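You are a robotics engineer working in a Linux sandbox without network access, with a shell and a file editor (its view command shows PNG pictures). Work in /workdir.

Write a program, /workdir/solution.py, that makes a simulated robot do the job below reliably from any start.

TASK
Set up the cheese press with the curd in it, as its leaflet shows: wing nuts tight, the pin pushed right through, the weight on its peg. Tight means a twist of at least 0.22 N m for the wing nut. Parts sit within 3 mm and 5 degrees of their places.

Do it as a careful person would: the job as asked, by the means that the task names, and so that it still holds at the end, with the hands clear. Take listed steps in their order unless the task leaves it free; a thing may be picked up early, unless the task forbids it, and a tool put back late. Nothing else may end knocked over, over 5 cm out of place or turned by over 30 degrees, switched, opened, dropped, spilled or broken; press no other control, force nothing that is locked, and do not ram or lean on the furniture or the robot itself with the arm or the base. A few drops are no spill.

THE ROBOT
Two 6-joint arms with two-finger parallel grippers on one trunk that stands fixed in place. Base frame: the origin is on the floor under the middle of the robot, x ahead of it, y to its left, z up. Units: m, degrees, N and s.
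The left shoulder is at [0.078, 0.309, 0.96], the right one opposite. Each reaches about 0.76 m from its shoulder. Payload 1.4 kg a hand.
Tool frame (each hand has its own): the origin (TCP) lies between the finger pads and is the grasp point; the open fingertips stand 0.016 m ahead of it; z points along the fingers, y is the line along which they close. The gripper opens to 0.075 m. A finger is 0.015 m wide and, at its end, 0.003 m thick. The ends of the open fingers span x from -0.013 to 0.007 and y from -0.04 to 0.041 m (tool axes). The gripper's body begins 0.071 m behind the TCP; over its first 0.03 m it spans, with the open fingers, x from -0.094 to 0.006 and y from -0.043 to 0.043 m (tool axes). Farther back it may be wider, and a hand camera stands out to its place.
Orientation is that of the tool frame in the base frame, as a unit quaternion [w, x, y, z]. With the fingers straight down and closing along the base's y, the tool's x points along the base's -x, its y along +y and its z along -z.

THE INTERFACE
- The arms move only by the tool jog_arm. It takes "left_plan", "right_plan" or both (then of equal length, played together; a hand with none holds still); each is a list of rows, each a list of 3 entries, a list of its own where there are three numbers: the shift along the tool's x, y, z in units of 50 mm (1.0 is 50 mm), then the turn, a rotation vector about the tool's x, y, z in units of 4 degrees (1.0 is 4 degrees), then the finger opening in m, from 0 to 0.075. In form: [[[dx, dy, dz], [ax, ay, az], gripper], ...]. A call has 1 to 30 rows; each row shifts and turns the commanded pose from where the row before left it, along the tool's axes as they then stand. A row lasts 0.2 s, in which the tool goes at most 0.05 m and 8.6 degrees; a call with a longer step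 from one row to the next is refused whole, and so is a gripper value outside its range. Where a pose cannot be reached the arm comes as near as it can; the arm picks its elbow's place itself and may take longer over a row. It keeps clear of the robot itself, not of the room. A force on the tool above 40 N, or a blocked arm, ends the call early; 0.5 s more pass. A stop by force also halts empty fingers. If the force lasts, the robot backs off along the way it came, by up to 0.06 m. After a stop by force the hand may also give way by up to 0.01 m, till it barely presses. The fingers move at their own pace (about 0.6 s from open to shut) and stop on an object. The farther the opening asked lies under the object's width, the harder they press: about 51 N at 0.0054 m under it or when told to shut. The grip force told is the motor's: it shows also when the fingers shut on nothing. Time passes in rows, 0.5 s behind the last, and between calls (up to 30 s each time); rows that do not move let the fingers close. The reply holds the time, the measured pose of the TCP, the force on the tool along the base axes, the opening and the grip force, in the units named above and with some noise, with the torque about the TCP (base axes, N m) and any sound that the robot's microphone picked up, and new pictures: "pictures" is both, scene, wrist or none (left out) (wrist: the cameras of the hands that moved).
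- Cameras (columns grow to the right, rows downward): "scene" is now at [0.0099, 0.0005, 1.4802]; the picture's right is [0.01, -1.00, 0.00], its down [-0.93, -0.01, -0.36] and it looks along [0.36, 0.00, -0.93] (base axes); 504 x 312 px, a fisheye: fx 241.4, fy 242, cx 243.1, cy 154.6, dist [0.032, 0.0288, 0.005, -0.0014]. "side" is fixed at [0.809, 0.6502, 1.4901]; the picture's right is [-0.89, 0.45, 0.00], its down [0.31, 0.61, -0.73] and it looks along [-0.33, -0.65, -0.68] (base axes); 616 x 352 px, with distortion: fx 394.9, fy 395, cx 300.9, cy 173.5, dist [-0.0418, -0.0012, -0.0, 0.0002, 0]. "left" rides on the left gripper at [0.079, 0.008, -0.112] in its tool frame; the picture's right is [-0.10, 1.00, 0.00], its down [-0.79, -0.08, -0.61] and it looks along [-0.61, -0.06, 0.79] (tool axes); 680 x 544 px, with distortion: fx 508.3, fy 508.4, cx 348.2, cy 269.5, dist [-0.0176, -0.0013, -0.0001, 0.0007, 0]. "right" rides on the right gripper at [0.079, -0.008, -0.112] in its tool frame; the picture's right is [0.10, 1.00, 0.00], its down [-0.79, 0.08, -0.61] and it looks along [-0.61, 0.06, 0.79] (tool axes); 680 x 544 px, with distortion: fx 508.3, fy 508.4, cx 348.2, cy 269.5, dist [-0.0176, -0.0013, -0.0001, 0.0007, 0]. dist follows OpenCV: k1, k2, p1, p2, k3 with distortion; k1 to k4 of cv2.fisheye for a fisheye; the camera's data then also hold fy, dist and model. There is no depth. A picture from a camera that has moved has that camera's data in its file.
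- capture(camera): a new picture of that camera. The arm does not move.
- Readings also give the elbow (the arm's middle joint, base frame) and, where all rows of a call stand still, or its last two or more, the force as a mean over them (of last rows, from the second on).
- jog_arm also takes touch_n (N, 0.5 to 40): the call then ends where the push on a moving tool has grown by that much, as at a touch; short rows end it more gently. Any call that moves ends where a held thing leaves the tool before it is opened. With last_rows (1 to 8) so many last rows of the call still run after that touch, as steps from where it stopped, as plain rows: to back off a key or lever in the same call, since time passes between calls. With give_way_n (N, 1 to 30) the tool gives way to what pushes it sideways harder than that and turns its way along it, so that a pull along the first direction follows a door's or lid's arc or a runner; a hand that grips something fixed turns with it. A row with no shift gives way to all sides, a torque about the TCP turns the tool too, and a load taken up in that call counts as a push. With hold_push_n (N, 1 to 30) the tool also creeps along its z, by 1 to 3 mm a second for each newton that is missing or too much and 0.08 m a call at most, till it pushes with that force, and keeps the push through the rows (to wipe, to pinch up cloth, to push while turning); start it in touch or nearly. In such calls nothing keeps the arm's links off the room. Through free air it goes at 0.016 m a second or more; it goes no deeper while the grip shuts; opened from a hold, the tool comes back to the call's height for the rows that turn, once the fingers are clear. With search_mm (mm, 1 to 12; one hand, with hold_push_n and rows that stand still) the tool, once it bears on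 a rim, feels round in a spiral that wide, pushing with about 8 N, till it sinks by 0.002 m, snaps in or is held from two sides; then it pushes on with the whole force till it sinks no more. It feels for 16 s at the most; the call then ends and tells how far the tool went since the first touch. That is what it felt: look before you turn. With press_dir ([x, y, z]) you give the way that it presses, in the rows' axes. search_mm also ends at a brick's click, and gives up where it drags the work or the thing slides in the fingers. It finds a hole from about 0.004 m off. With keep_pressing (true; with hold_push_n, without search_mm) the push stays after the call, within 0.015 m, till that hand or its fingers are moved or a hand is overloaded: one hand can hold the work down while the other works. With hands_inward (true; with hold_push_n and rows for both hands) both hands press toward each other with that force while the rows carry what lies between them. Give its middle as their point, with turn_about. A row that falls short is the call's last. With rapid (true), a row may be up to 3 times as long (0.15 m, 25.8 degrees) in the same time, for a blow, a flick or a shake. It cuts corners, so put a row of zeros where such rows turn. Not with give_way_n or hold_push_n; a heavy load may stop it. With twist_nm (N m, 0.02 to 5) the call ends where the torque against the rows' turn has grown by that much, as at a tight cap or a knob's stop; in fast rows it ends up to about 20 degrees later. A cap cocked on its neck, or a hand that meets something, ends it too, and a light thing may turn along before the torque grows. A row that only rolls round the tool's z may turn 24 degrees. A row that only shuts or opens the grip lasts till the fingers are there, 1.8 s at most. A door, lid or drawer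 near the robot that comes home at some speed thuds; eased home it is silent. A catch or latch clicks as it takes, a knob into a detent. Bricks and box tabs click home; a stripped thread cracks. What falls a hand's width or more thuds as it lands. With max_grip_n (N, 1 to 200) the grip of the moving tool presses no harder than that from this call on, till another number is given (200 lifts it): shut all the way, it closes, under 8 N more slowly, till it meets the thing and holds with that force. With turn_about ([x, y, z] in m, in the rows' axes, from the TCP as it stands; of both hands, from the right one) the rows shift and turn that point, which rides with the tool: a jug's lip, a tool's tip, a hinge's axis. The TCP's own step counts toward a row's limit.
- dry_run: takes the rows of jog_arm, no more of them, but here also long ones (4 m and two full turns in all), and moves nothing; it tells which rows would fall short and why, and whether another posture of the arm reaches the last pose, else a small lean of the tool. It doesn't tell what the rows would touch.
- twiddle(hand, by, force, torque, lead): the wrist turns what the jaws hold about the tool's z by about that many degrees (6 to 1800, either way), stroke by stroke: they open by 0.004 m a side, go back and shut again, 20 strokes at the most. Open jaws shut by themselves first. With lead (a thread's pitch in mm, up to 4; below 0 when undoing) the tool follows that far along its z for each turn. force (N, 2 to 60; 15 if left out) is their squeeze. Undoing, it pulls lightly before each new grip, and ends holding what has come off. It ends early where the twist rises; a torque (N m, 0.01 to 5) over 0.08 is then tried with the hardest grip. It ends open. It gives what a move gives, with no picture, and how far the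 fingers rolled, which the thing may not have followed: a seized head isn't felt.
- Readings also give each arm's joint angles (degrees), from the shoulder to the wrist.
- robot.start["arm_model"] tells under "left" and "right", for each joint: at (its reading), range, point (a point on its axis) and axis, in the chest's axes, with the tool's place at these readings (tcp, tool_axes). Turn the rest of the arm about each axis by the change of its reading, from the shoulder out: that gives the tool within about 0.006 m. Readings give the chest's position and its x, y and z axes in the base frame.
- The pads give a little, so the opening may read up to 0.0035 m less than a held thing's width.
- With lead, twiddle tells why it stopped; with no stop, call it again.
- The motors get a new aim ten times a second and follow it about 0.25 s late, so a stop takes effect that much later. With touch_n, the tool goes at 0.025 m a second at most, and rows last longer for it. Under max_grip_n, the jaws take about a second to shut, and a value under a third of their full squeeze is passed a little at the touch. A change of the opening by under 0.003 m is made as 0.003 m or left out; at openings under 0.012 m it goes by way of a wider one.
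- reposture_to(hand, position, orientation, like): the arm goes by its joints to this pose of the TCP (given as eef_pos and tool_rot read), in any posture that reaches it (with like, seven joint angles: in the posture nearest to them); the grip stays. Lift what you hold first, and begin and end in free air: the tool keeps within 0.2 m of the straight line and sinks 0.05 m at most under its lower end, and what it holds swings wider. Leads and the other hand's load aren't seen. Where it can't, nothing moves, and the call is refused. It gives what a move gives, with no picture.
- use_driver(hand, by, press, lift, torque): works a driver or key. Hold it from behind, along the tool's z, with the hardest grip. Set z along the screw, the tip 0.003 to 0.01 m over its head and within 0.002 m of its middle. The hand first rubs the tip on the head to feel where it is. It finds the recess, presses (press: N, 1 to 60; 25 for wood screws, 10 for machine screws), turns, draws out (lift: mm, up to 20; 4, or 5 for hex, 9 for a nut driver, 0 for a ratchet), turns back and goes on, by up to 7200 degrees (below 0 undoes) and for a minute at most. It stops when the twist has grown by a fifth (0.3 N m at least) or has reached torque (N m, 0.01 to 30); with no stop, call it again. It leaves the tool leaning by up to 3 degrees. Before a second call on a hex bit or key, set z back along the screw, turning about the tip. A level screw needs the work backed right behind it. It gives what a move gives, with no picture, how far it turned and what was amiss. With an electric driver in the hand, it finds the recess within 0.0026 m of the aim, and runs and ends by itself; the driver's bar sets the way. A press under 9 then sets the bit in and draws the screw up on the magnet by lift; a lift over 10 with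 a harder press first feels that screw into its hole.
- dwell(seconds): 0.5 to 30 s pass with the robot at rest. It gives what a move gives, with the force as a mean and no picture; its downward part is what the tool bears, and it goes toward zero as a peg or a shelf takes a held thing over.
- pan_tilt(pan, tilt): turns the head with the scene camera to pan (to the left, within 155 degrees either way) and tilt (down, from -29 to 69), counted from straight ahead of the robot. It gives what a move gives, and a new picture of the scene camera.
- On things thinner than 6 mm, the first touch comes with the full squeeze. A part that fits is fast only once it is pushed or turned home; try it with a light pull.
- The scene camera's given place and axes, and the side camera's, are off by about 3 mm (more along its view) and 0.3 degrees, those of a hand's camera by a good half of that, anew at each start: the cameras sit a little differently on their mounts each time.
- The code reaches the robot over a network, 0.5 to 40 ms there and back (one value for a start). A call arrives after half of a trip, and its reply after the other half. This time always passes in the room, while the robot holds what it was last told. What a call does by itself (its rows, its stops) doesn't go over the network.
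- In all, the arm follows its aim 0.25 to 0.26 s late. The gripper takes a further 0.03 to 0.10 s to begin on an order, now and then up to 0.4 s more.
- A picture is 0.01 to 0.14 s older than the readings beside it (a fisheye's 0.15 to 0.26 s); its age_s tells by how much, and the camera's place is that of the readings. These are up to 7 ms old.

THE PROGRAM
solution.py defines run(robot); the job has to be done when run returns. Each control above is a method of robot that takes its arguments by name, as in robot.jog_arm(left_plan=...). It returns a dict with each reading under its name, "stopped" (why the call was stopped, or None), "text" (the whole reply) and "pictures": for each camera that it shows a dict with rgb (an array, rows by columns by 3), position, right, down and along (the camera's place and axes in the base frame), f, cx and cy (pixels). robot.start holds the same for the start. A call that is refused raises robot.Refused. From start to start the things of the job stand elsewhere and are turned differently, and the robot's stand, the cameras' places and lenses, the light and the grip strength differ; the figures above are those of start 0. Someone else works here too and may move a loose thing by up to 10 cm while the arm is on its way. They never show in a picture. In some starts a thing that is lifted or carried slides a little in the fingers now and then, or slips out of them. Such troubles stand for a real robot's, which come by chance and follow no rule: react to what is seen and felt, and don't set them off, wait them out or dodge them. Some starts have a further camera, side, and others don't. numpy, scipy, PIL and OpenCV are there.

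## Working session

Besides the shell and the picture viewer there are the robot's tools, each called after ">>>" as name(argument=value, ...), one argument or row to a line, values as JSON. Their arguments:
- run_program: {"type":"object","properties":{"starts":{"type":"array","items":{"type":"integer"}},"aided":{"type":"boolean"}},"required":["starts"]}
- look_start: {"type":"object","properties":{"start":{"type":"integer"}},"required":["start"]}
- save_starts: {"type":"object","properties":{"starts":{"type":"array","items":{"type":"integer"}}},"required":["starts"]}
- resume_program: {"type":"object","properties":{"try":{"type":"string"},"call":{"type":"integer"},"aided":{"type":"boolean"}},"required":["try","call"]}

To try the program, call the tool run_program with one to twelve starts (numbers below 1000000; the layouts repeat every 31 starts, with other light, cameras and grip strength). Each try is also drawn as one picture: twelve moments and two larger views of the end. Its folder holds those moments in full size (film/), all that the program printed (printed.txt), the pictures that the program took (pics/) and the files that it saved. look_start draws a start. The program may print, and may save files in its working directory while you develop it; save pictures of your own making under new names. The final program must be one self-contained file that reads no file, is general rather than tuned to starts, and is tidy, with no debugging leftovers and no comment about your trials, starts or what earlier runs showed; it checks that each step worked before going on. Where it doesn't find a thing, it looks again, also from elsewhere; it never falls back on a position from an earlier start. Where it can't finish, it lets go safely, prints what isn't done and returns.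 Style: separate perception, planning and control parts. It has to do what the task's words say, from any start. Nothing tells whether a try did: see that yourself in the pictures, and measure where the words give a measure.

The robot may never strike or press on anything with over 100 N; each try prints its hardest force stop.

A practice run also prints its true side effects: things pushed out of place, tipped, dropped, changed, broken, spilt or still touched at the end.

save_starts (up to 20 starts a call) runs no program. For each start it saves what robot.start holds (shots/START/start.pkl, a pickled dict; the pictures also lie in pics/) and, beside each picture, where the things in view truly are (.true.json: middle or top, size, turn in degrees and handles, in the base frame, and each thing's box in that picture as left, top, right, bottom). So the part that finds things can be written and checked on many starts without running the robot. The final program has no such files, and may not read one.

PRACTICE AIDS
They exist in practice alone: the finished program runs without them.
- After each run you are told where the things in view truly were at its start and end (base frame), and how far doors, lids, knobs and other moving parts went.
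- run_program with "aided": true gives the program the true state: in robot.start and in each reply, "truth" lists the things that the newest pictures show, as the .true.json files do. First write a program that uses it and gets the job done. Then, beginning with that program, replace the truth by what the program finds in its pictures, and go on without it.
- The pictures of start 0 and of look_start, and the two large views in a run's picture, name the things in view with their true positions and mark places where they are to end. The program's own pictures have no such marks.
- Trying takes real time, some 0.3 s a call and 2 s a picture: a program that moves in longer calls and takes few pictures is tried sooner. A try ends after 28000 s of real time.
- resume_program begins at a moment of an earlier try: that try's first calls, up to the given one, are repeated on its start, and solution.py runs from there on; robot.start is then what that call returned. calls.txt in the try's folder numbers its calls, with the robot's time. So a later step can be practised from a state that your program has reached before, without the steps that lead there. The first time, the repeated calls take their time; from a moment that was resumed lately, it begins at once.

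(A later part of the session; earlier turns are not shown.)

View /workdir/tmp/a.png

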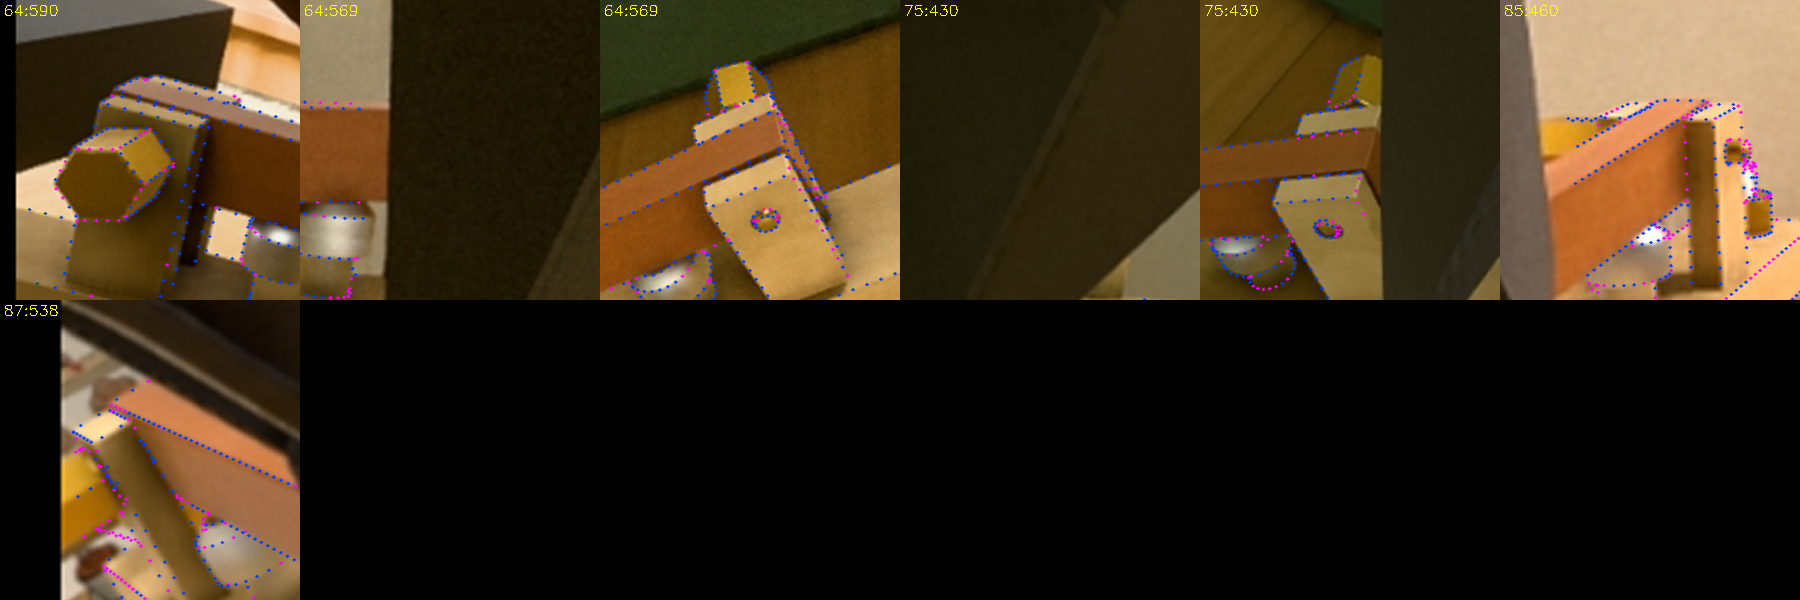

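```bash
cd /workdir; export OMP_NUM_THREADS=1 OPENBLAS_NUM_THREADS=1; cat > tmp/e4.py <<'E'
import sys; sys.path.insert(0,'/workdir/dev')
from ed import *
cut('80_','    def hang_weight(','    def back_out(','')
sub('80_','''    # ---- After a mishap ----''','''    # ---- The weight ----

    def swing_lever(self, weight, take, vector):
        """Takes the weight's load off the lever, and shifts both sideways."""
        arm, lever = self.arms[take.hand], weight.parent
        if self.reach_for(arm, weight, take):
            tool = shift(vector + Z * MM) @ arm.tool() @ shift(Y * carry(inverse(arm.tool()), weight.middle()))
            try:
                self.rig.grip(arm, 0, SQUEEZE["weight"])
                arm.burden = BURDEN["weight"]
                self.rig.ease(arm, arm.tool(), tool, MM, 1.2)
                self.rig.ease(arm, tool, shift((tool - arm.tool())[:3, 3] * [0.8, 0.8, 0]) @ tool, MM, 1.2)
            finally:
                lever.assume(seat_of("lever").pose, PINNED, lever.parent, lever.pivot)
                self.let_go(arm)

    # ---- After a mishap ----''')
sub('80_','''        seat = next(seat for seat in seats() if seat.kind == "lever")
''','''        seat = seat_of("lever")
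''')
sub('52_','''def tool_costs(''','''def seat_of(kind):
    return next(seat for seat in seats() if seat.kind == kind)


def tool_costs(''')
cut('52_','def takes_round(','class Levelling:','''def takes_round(scene, postures, part, pinches, hands=HANDS):
    """The takes with which a hand gets round a part of the press, the best first."""
    takes, turns = [], symmetries(part.kind)
    for hand, pinch in itertools.product(hands, pinches):
        tools = pinch.takes[pinch.clear_of(part.shape)]
        costs = pick_costs(Space(scene, hand, postures, [part], scene.press()), part.pose() @ turns, tools, pinch.opening)
        takes += [Take(pinch.cost + costs[row, column], hand, pinch, tools[row], turns[column])
                  for row, column in np.argwhere(costs < np.inf)]
    return sorted(takes, key=lambda take: take.cost)


def squeezing(lift):
    """The pinch with one finger on the pin's head and one behind the fork, clear of where the tip comes out."""
    width = 49 + lift / MM
    return Pinch((PIVOT[0], 15.5 - width / 2, PIVOT[1]), Y, width, -4.5, margin=7, skew=4, lean=60)


''')
sub('52_','takes_round(scene, postures, hand, lever, LEVELLING_PINCHES)','takes_round(scene, postures, lever, LEVELLING_PINCHES, [hand])')
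sub('80_','''for views in self.looks(thing, 0.04))''','''
                    for views in self.looks(thing.parent if seat.host == "lever" else thing, 0.04))''')
sub('80_','views) \n','views)\n')
sub('90_','''"pin": ("pushing through", self.push_through)}''','''"pin": ("pushing through", self.push_through),
                 "weight": ("hanging", self.hang)}''')
sub('90_','''{"pin": hands.insert_pin, "weight": hands.hang_weight}.get(seat.kind, hands.insert)(arm)''','''(hands.insert_pin if seat.kind == "pin" else hands.insert)(arm)''')
cut('90_','    def push_through(','\n\ndef run(','''    def checks(self, seat):
        """Fits a part, and then yields it each time that it has been looked at again."""
        if not seat.tried:
            self.install(seat)
        for _ in range(5):
            self.install(seat)
            yield seat.thing
        raise Trouble(f"the {seat.kind} does not get right to its place")

    def take_round(self, part, pinches):
        for take in takes_round(self.scene, self.hands.parked(), part, pinches):
            self.scene.failed_takes.append(part.pose() @ take.take)
            return take
        raise Trouble(f"no hand gets round the {part.kind}")

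    def push_through(self, seat):
        for pin in self.checks(seat):
            if seat.lift() < THROUGH:
                return
            if seat.lift() < IN_SPAN:
                self.hands.squeeze_pin(seat, self.take_round(pin.parent, [squeezing(seat.lift())]))
                continue
            take, = Mover(self.scene, self.hands.parked(), pin).takes(pin.pose()[None], goal_of(seat, pin.parent.pose()))
            if take.hand:
                self.hands.resume_pin(seat, take)

    def hang(self, seat):
        """The lever has play in its fork, so it is swung to the middle by its weight."""
        for weight in self.checks(seat):
            bridge = weight.parent.parent.pose()
            aside = carry(inverse(bridge), weight.middle())[1]
            if abs(aside) < 0.0025:
                return
            self.hands.swing_lever(weight, self.take_round(weight, PINCHES["weight"]), -aside * bridge[:3, 1])
''')
cut('dev/harness.py','_squeezing = squeezing',"trace(Rig, 'glide'","""trace(Job, 'take_round', lambda s, r, part, p: f'round {part.kind} {r.hand} width {r.pinch.width / MM:.1f} cost {r.cost:.1f} tilt {angle_between((part.pose() @ r.take)[:3, 2], -Z)/DEG:.0f}')
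""")
cut('dev/harness.py',"trace(Hands, 'hang_weight'",None,"""trace(Hands, 'examine', lambda s, r, seat: r and seat.kind == 'weight' and f'weight aside {carry(inverse(seat.thing.parent.parent.pose()), seat.thing.middle()) / MM}')
""")
E
python tmp/e4.py && ./build.sh dev/harness.py dev/x_run.py; ./pl 051_start84 100 400 | cut -c1-1800; ls runs/051_start84/film runs/051_start84/*.pkl | grep -v '/v[0-9]' | tr '\n' ' '
```

```text
[108 reach True miss [-2.1 -0.7 0.2]] [112 grip right gap 7.5 force 23.2] [112 NOTE jog_arm stopped in row 14 (right hand): the held thing left the tool] [129 v5 base fit 0.78/0.75 moved [ 0. 0. -0.]] [129 inspect base True at [496.9 -35.1 817.5] yaw -16.6 tilt 0.0] [129 drag right rod -124 way [-50. -86.6 -0. ] cost 7.3 z 60 from [496.9 -35.1] -16.6 to [4] [146 reach True miss [-1. -1.2 0.4]] [149 grip right gap 7.5 force 47.6] [167 v10 base fit 0.83/0.76 moved [ 0. -1.8 -0. ]] [167 inspect base True at [452.5 -81.2 817.5] yaw 3.6 tilt 0.0] [167 drag left rod 52 way [ -4.2 -39.8 0. ] cost 7.9 z 60 from [452.5 -81.2] 3.6 to [ 448.2] (v11 base 0.71 3mm) [187 reach True miss [-1.3 -1.6 -0.2]] [190 grip left gap 7.5 force 38.3] [206 v15 base fit 0.81/0.75 moved [ 0.1 -0.2 -0. ]] [206 inspect base True at [ 440.4 -112.4 817.5] yaw -2.3 tilt 0.0] [211 == CK 3reach call 98 cpu 65] [224 v16 dish fit 0.71/0.67 moved [0. 0.1 0. ]] [224 inspect dish True at [601.3 387.7 759. ] yaw 0.4 tilt 0.0] [224 plan dish left pinch 1 cost 2.5 tilt 15] [242 reach True miss [1.3 0.3 0.4]] [245 grip left gap 2.0 force 24.6] (v22 dish 0.63 3mm) v24:34.2/7.5/1 v25:24.6/5.7/2 v26:20.5/6.9/1 v27:19.8/5.3/0 v28:16.9/3.6/1 v29:14.9/2.4/1 v30:1.0/2.1/1 v31:19.5/2.1/2 v32:15.2/1.3/2 v33:1.0/0.9/1 [293 confirm dish True fit 0.69 local [-35.8 -0.8 28.3]] [295 == CK 4dish call 156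 cpu 84] [305 v34 mould fit 0.68/0.71 moved [-0. -0.1 0.1]] [305 inspect mould True at [665. 217.9 773.8] yaw 0.4 tilt 14.6] [305 plan mould left pinch 0 cost 2.4 tilt 45] [317 reach True miss [ 1.8 0.5 -1.2]] [319 grip left gap 66.3 force 15.0] v41:24.9/3.5/0 v42:21.8/7.7/1 v43:10.5/1.1/1 v44:11.0/0.8/2 v45:-0.0/1.2/1 [354 confirm mould True fit 0.66 local [ 0.5 -0.9 3.8]] [356 == CK 5mould call 199 cpu 96] [370 v46 curd fit 0.8
runs/051_start84/ck_211.0_3reach.pkl runs/051_start84/ck_295.1_4dish.pkl runs/051_start84/ck_356.1_5mould.pkl runs/051_start84/ck_93.4_1parts.pkl runs/051_start84/ck_94.4_2base.pkl  runs/051_start84/film: 00_0s.png 01_20s.png 02_47s.png 03_115s.png 04_155s.png 05_200s.png 06_252s.png 07_314s.png 08_394s.png 09_549s.png 10_692s.png 11_819s.png 
```

```bash
cd /workdir; export OMP_NUM_THREADS=1 OPENBLAS_NUM_THREADS=1; cat > tmp/k1.py <<'E'
import sys,re; sys.path.insert(0,'/workdir/dev')
from hlib import *
import viz
d='/workdir/runs/051_start84'; ims=[]
for n in range(1,52):
    sc,views,free,seen,_=undump(f'{d}/v{n:03d}.pkl')
    p=min(sc.all('pillar'),key=lambda t:norm(t.middle()[:2]-[.469,.222]))
    for v in views:
        po=v.postures['left']; pr=carry(po.pose(),hand_probes(po.gap,sc.held('left')))
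        g=p.shape.distance(carry(inverse(p.pose()),pr)).min(); c,r=po.limb.chain.balls(po.joints()); g2=(p.shape.distance(carry(inverse(p.pose()),c))-r).min()
        e=extent(matches_of([v],[p],sc.things,3))
        if e>30 or min(g,g2)<0.04: print(n,v.camera.parent[0],'fit %.2f gap %.0f %.0f'%(sc.fit(p,[v]) if e>30 else -1,g/MM,g2/MM),end=' | ')
print(p.middle()/MM, angle_between(p.pose()[:3,2],Z)/DEG)
E
python tmp/k1.py; python - <<'E'
import cv2,numpy as np
ims=[cv2.imread(f'/workdir/runs/051_start84/film/{n}.png') for n in ('06_252s','07_314s','08_394s')]
print(ims[0].shape); cv2.imwrite('/workdir/tmp/a.png',np.hstack([cv2.resize(i,None,fx=600/i.shape[1],fy=600/i.shape[1]) for i in ims]))
E
```

```text
5 r fit 0.69 gap 242 348 | 10 r fit 0.69 gap 242 348 | 35 l fit -1.00 gap 4 128 | 36 l fit -1.00 gap 11 117 | 37 l fit -1.00 gap 17 126 | 38 l fit -1.00 gap 36 104 | 46 l fit 0.06 gap 86 183 | 47 l fit 0.03 gap 66 166 | 48 l fit 0.02 gap 55 144 | 49 l fit 0.02 gap 58 148 | 50 l fit 0.02 gap 41 121 | 51 l fit 0.09 gap 65 167 | [470.34 220.64 796.26] 0.41903914357064603
(400, 640, 3)
```

View /workdir/tmp/a.png

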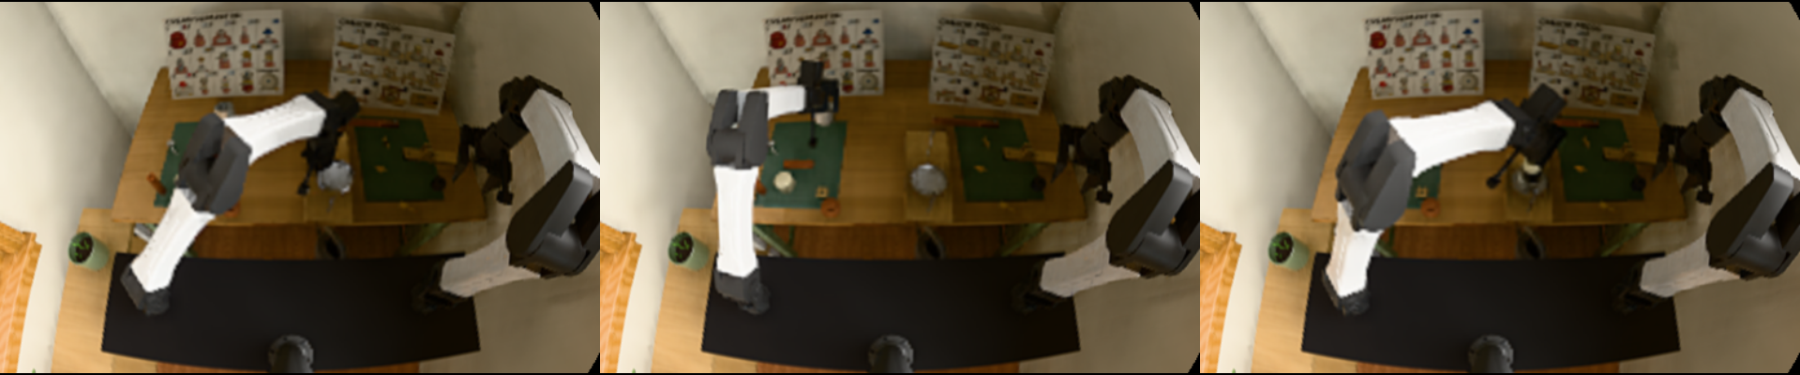

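```bash
cd /workdir; export OMP_NUM_THREADS=1 OPENBLAS_NUM_THREADS=1; W=250 ./lg 051_start67 95 130 | head; cat > tmp/k2.py <<'E'
import sys,re; sys.path.insert(0,'/workdir/dev')
from hlib import *
for d in sorted(glob.glob('/workdir/runs/051_*')):
    L=open(d+'/log.txt').read().split('\n')
    for i,l in enumerate(L):
        if 'CK 3' in l: break
        if 'reach True' in l:
            n=int(re.search(r'v(\d+)',L[i-1])[1]); sc,views,free,seen,_=undump(f'{d}/v{n:03d}.pkl'); h=views[0].camera.parent; po=views[0].postures[h]; b,=sc.all('base')
            print(d[-2:],n,h,(carry(inverse(po.pose()),rod_tops(b.pose()))/MM).round().ravel(),(po.joints()/DEG).round(),'fit %.2f'%sc.fit(b,views))
E
python tmp/k2.py
```

```text
95 == CK 2base call 41 cpu 44
95 drag left rod -124 way [-150. 0. -0.] cost 8.1 z 60 from [506.3 -21.6] -122.8 to [418.9 -42.5] -91.9
101 v1 catch base 0.70 moved [1.2 -0.2 0.]
103 v2 catch base 0.76 moved [-0. 0.2 -0.]
106 v3 catch base 0.74 moved [0.6 -0.3 0.]
109 v4 catch base 0.69 moved [-0.5 0.3 0.]
111 v5 catch base 0.75 moved [-0.2 0. -0.]
111 reach True miss [0.4 1.1 -1.4]
114 grip left gap 7.6 force 18.2
114 NOTE jog_arm the left forearm leant on something, up to 5 N
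62 3 right [ 48.  -1. -79. 156. 123. -17.] [ 52.  55.  77.  48. 119. -91.] fit 0.62
64 4 right [ -19.  124. -153.  -81.   -1.  -45.] [ 33.  50.  97. -26.  77.  -6.] fit 0.69
67 5 left [  47.   -0.  -78. -101.   45. -162.] [  37.   68.   50.   56.  119. -103.] fit 0.75
72 4 right [ 47.   0. -78. 123. 153. -35.] [ 48.  62.  62.  55. 119. -93.] fit 0.63
75 4 left [ -19. -125. -152.  -80.    0.  -44.] [ 29.  54.  90. -22.  79.  -5.] fit 0.73
75 8 left [156. 124. -16.  48.   0. -79.] [16. 62. 63. 58. 60. 86.] fit 0.78
75 12 right [  49.   -1.  -79.  -27.  152. -124.] [32. 47. 92. 56. 62. 61.] fit 0.67
79 4 right [ -20.  124. -153.  -82.   -0.  -45.] [ 34.  43. 112. -35.  88.  -0.] fit 0.65
84 4 right [ -19.  125. -152.  -80.    1.  -44.] [ 28.  54.  88. -21.  80.  -6.] fit 0.72
84 9 right [  48.    1.  -80.  -60.  125. -142.] [27. 51. 85. 47. 60. 87.] fit 0.67
84 14 left [ -19. -123. -152.  -81.    1.  -44.] [ 39.  50.  98. -26.  87.  -1.] fit 0.68
85 3 right [154. 124. -17.  46.  -0. -79.] [ 37.  51.  86.  45. 119. -90.] fit 0.79
86 4 right [ -19.  124. -151.  -81.   -1.  -44.] [ 36.  44. 109. -33.  85.  -2.] fit 0.69
87 3 right [   9.  171. -103.   48.    1.  -80.] [17. 63. 63. 62. 61. 75.] fit 0.77
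87 7 right [ -81.   -1.  -44.    4.   44. -191.] [ 37.  51.  96. -24. 110.  13.] fit 0.65
```

```bash
cd /workdir; export OMP_NUM_THREADS=1 OPENBLAS_NUM_THREADS=1; cat > tmp/k3.py <<'E'
import sys,re; sys.path.insert(0,'/workdir/dev')
from hlib import *
sc,views,free,seen,_=undump('/workdir/runs/051_start67/v005.pkl'); po=views[0].postures['left']; b,=sc.all('base'); ch=po.limb.chain
rod=rod_tops(b.pose())[0]
for f in np.linspace(0,1,7):
    way=np.array([-.15,0,0])*f; pose=shift(way)@turn(Z*31*DEG*f,rod)@b.pose(); tool=shift(way)@po.pose(); q=ch.solve(tool); c,r=ch.balls(q)
    top=rod_tops(pose)[1]
    print(f'{f:.2f}',(carry(inverse(tool),top)/MM).round(),'palm %.0f'%(PALM.distance(carry(inverse(tool),top[None]))[0]/MM),((b.shape.distance(carry(inverse(pose),c))-r)/MM).round()[-4:],(q/DEG).round())
print(ch.wrist_in_tool/MM)
E
python tmp/k3.py; awk '$2>=110 && $2<=130' runs/051_start67/calls.txt | tr '\n' ' '; ls runs/051_start67/film
```

```text
0.00 [-101.   45. -162.] palm 43 [111.  79.  23.  49.] [  37.   68.   50.   56.  119. -103.]
0.17 [ -96.   60. -160.] palm 51 [123.  84.  16.  48.] [  38.   62.   62.   51.  119. -101.]
0.33 [ -91.   75. -157.] palm 60 [133.  90.  11.  48.] [ 40.  57.  71.  48. 119. -99.]
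0.50 [ -85.   89. -153.] palm 67 [140.  96.   9.  51.] [ 42.  54.  78.  45. 119. -96.]
0.67 [ -77.  102. -149.] palm 63 [140. 102.  11.  55.] [ 44.  50.  85.  43. 119. -94.]
0.83 [ -69.  115. -144.] palm 72 [139. 109.  16.  60.] [ 47.  47.  91.  42. 119. -91.]
1.00 [ -59.  126. -138.] palm 83 [139. 114.  25.  67.] [ 49.  44.  96.  41. 119. -88.]
[ -44.     0.1 -166.3]
50 111.0 s jog_arm 51 111.0 s capture 52 114.0 s jog_arm 53 118.7 s jog_arm 54 119.4 s jog_arm 55 121.2 s jog_arm 56 123.1 s jog_arm 57 128.7 s jog_arm 00_0s.png
01_23s.png
02_60s.png
03_119s.png
04_160s.png
05_210s.png
06_295s.png
07_373s.png
08_467s.png
09_586s.png
10_816s.png
11_944s.png
```

```bash
cd /workdir; export OMP_NUM_THREADS=1 OPENBLAS_NUM_THREADS=1; cat > tmp/e5.py <<'E'
import sys; sys.path.insert(0,'/workdir/dev')
from ed import *
sub('50_','centres[near])) + GRAZE)','centres[near])) - 0.012)')
sub('50_','''        self.bodies = [(t.shape, t.pose(postures), self.nearer if t in close or t.kind in FLAT else 1)
''','''        self.bodies = [(t.shape, t.pose(postures), 0.7 if t.topples() else self.nearer if t in close or t.kind in FLAT else 1)
''')
sub('50_','''    threefold. The other arm''','''    threefold. What topples easily gets more room. The other arm''')
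sub('20_','''    def play(self):''','''    def topples(self):
        return self.kind == "pillar" and not self.parent and abs(self.guess[2, 2]) > 0.9

    def play(self):''')
cut('52_','''        best, about = Take(np.inf), shift(X * rod)''','''            if costs.size and costs.min() < best.cost:''','''        best, about, first = Take(np.inf), shift(X * rod) @ symmetries("dish"), self.base.pose()
        swings = turn(np.outer([0, 0.4, 0.8, 1.2], rotation_vector(after @ inverse(first))), carry(first, X * rod)) @ first
        for hand, pinch in itertools.product(HANDS, PINCHES["base"]):
            space = Space(self.scene, hand, postures, [], [self.base])
            costs = pinch.cost + pick_costs(space, first @ about, pinch.takes, pinch.opening)
            rows, columns = np.nonzero(costs < min(best.cost, 30))
            takes, later = about[columns] @ pinch.takes[rows], []
            for share, swung in ((0.5, swings[:3]), (1, swings[2:])):
                space = Space(self.scene, hand, postures, [self.base], [self.base])
                space.bodies += [(self.base.shape, shift(way * share) @ pose, space.nearer) for pose in swung]
                later.append(pick_costs(space, (shift(way * share) @ first)[None], takes, pinch.opening)[:, 0])
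            costs = costs[rows, columns] + np.maximum(*later)
''')
sub('dev/dry.py',"else t.kind in ('nut', 'pin') and disc(sc, t, g, v)","else t.kind in ('nut', 'pin', 'weight') and disc(sc, t, G['shift']([0, 0.004 * (t.kind == 'weight' and swings.pop()), 0]) @ g, v); swings = [0] * 9 + [1]")
E
python tmp/e5.py && ./build.sh dev/harness.py dev/x_run.py; cat tmp/two.sh; (SHOW='!!,NO VIEW,round,drag' tmp/two.sh dev/dry.py > tmp/dry.txt 2>&1 &) ; sleep 5
```

```text
#!/bin/bash
# two.sh SCRIPT [PATTERN]: run over all cached layouts on 2 CPUs
export OMP_NUM_THREADS=1 OPENBLAS_NUM_THREADS=1; cd /workdir
f() { for s in "$@"; do echo "${P//@/$s}"; done; }; P=${2:-@}
L=(${LAY:-$(ls tmp/j | grep survey | sed 's/.*start//' | sort -n)}); n=$(( (${#L[@]} + 1) / 2 ))
python $1 $(f ${L[@]:0:$n}) > tmp/o1.txt 2>&1 & python $1 $(f ${L[@]:$n}) > tmp/o2.txt 2>&1; wait; cat tmp/o1.txt tmp/o2.txt
```

```bash
cd /workdir; export OMP_NUM_THREADS=1 OPENBLAS_NUM_THREADS=1; cat tmp/t6.py | head -30; ls tmp/j | grep survey | sed 's/.*start//' | sort -n | tr '\n' ' '; cat > tmp/l1.py <<'E'
import sys,json; sys.path[:0]=['/workdir/dev','/workdir/tmp']
from lib import *
import sv
np.set_printoptions(suppress=True,precision=2,linewidth=200)
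ims=[]
for s in (21,28,29):
    _,sc,_=sv.found(s); l,=sc.all('lever'); im=np.full((600,600,3),255,np.uint8)
    px=lambda p:(np.c_[(0.15-p[:,1])*800 if l.middle()[1]<0 else (0.6-p[:,1])*800,(0.95-p[:,0])*800]).astype(np.int32)
    for t in sc.things:
        for so in t.shape.solids: cv2.polylines(im,[cv2.convexHull(px(carry(t.pose(),so.corners)))],True,(0,0,255) if t is l else (0,0,0))
    for p in sc.table.leaflets: cv2.polylines(im,[cv2.convexHull(px(carry(p,LEAFLET.corners)))],True,(255,0,0))
    for y in (.3,-.3):
        for r in (.485,.6): cv2.circle(im,tuple(int(v) for v in px(np.array([[.06,y]]))[0]),int(r*800),(0,160,0))
    ims.append(im); print(s,l.middle()/MM,'down',-l.pose()[2,:3],[(norm(carry(l.pose(),np.array([x,0,11])*MM)[:2]-[.06,.3*np.sign(l.middle()[1])])/MM).round() for x in (-115,0,115)])
cv2.imwrite('/workdir/tmp/a.png',np.hstack(ims))
E
python tmp/l1.py
```

```text
import sys; sys.path[:0] = ['/workdir/dev', '/workdir/tmp']
from pair import *
import sv
for arg in sys.argv[1:]:
    s, kind = arg.split(':'); s = int(s)
    job, _, _ = undump(f'/workdir/tmp/j/base_start{s}/fail.pkl'); sc = job.scene; sc.failed_takes = []; post = job.hands.parked(); seat = next(x for x in job.seats if not x.thing)
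    goal = goal_of(seat, sc.all(seat.host)[0].pose())
    print(s, [(x['centre'], x['yaw'], x['tilt']) for x in sv.truth(s) if sv.KIND[x['name']] == kind])
    for t in sc.all(kind):
        P = t.pose(); print(s, kind, t.middle() / MM, 'radial', norm(t.middle()[:2] - [(.06, .3), (.06, -.3)]).min() // MM, 'up in part', P[2, :3].round(2).tolist(), 'x', P[:3, 0].round(2).tolist(), 'near', [(o.kind, int(d / MM)) for o in sc.things if o is not t and (d := o.shape.distance(carry(inverse(o.pose()) @ P, t.shape.points)).min()) < 0.06])
        M = Mover(sc, post, t); st = M.staging(); out = []
        for i, p in enumerate(PINCHES[kind]):
            rows = p.clear_of(SHAPES[kind])
            for h in HANDS:
                c = pick_costs(Space(sc, h, post, [t], sc.things), P @ M.turns, p.takes[rows], p.opening).min(axis=1, initial=np.inf)
                if c.min(initial=np.inf) < np.inf: out.append(f'{i}{h[0]} {c.min():.0f}/{(c + M.placing(h, p, st, rows)).min():.0f}')
        print('    ', *out, sep=' | ')
0 1 2 3 4 5 6 7 8 9 11 12 14 15 16 18 19 20 21 26 27 28 29 30 21 [ 631.15 -255.58  746.97] down [ 0.  1. -0.] [np.float64(598.0), np.float64(565.0), np.float64(554.0)]
28 [ 693.28 -299.6   746.99] down [-0. -1. -0.] [np.float64(634.0), np.float64(625.0), np.float64(638.0)]
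29 [ 727.89 -278.01  761.21] down [ 0.04 -0.3  -0.95] [np.float64(658.0), np.float64(666.0), np.float64(693.0)]
```

View /workdir/tmp/a.png

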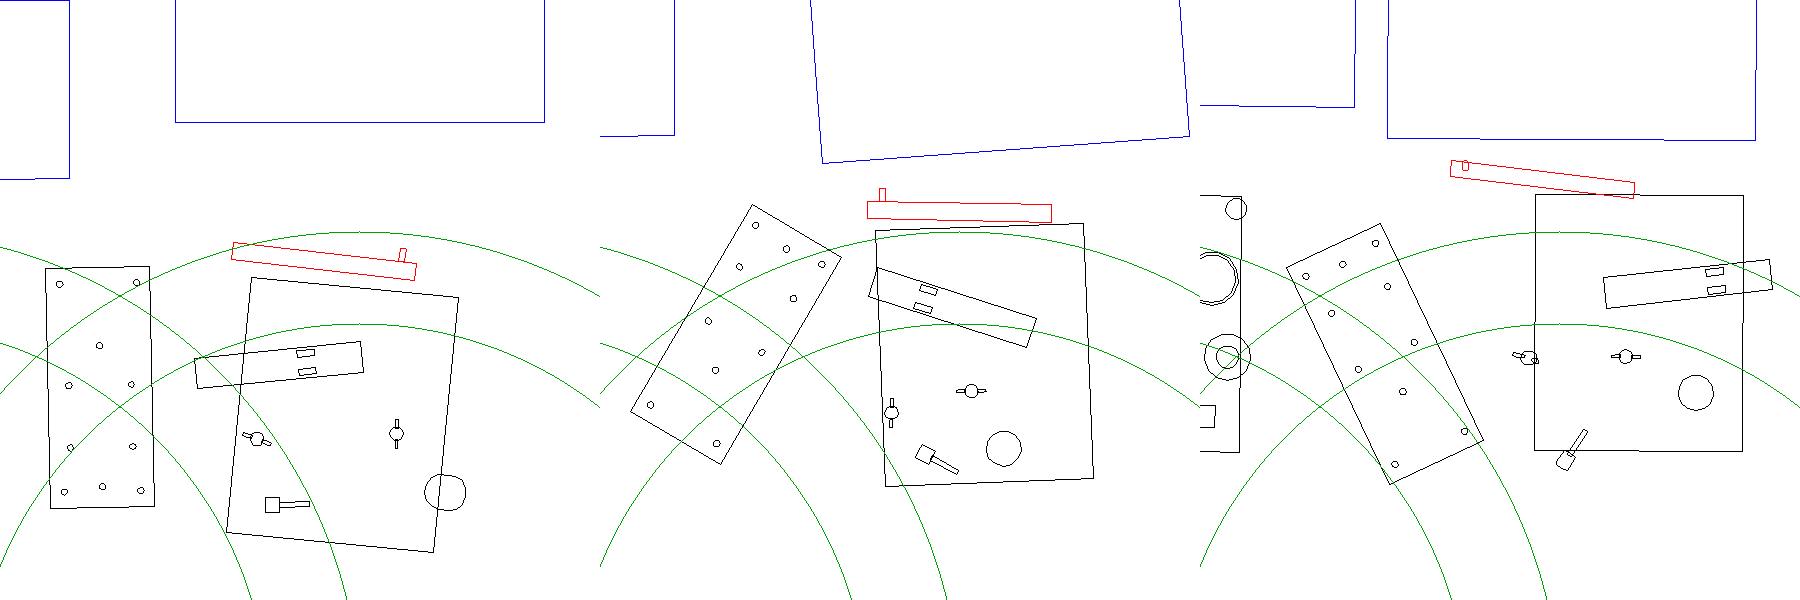

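```bash
cd /workdir; ps aux | grep dry | head -5; wc -l tmp/dry.txt tmp/o1.txt tmp/o2.txt; cut -c1-170 tmp/dry.txt | head -120
```

```text
agent     8532  0.0  0.0   4320  2676 ?        S    05:57   0:00 grep dry
  34 tmp/dry.txt
  17 tmp/o1.txt
  17 tmp/o2.txt
  68 total
drag left rod -124 way [-58.69 -12.47  -0.  ] cost 7.4 z 60 from [ 462.84 -135.19] -82.5 to [ 431.87 -141.25] -69.3
round bridge left width 61.0 cost 0.4 tilt 30
round weight right width 44.0 cost 0.4 tilt 30
 line 3291, in run
    while job.done < len(steps) and job.attempt(*steps[job.done]):
                                    ~~~~~~~~~~~^^^^^^^^^^^^^^^^^^
  File "solution.py", line 2998, in attempt
    step()
    ~~~~^^
  File "solution.py", line 3155, in hang
    self.hands.swing_lever(weight, self.take_round(weight, PINCHES["weight"]), -aside * bridge[:3, 1])
    ~~~~~~~~~~~~~~~~~~~~~~^^^^^^^^^^^^^^^^^^^^^^^^^^^^^^^^^^^^^^^^^^^^^^^^^^^^^^^^^^^^^^^^^^^^^^^^^^^^
  File "solution.py", line 2930, in swing_lever
    arm.burden = BURDEN["weight"]
                 ~~~~~~^^^^^^^^^^
KeyError: 'weight'

drag right rod 52 way [-33.46  37.16   0.  ] cost 7.9 z 60 from [478.96  53.38] -6.0 to [445.18  85.75] -0.7
round bridge left width 61.0 cost 0.7 tilt 30
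round weight left width 44.0 cost 0.8 tilt 45
 line 3291, in run
    while job.done < len(steps) and job.attempt(*steps[job.done]):
                                    ~~~~~~~~~~~^^^^^^^^^^^^^^^^^^
  File "solution.py", line 2998, in attempt
    step()
    ~~~~^^
  File "solution.py", line 3155, in hang
    self.hands.swing_lever(weight, self.take_round(weight, PINCHES["weight"]), -aside * bridge[:3, 1])
    ~~~~~~~~~~~~~~~~~~~~~~^^^^^^^^^^^^^^^^^^^^^^^^^^^^^^^^^^^^^^^^^^^^^^^^^^^^^^^^^^^^^^^^^^^^^^^^^^^^
  File "solution.py", line 2930, in swing_lever
    arm.burden = BURDEN["weight"]
                 ~~~~~~^^^^^^^^^^
KeyError: 'weight'
```

```bash
cd /workdir; cat tmp/two.sh; cat build.sh; wc -l src/*
```

```text
#!/bin/bash
# two.sh SCRIPT [PATTERN]: run over all cached layouts on 2 CPUs
export OMP_NUM_THREADS=1 OPENBLAS_NUM_THREADS=1; cd /workdir
f() { for s in "$@"; do echo "${P//@/$s}"; done; }; P=${2:-@}
L=(${LAY:-$(ls tmp/j | grep survey | sed 's/.*start//' | sort -n)}); n=$(( (${#L[@]} + 1) / 2 ))
python $1 $(f ${L[@]:0:$n}) > tmp/o1.txt 2>&1 & python $1 $(f ${L[@]:$n}) > tmp/o2.txt 2>&1; wait; cat tmp/o1.txt tmp/o2.txt
#!/bin/bash
# usage: build.sh [extra files...]  -> solution.py (src + extras); lib.py is src only
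cd /workdir; cat src/*.py > dev/lib.py; cat src/*.py dev/harness.py > dev/hlib.py; cat src/*.py "$@" > solution.py; python -m py_compile solution.py
   287 src/00_head.py
   116 src/10_parts.py
    98 src/15_chain.py
   163 src/20_frames.py
   274 src/22_view.py
   304 src/24_search.py
   237 src/26_scene.py
   180 src/50_space.py
   522 src/52_moves.py
   298 src/70_rig.py
   487 src/80_hands.py
   200 src/90_job.py
  3166 total
```

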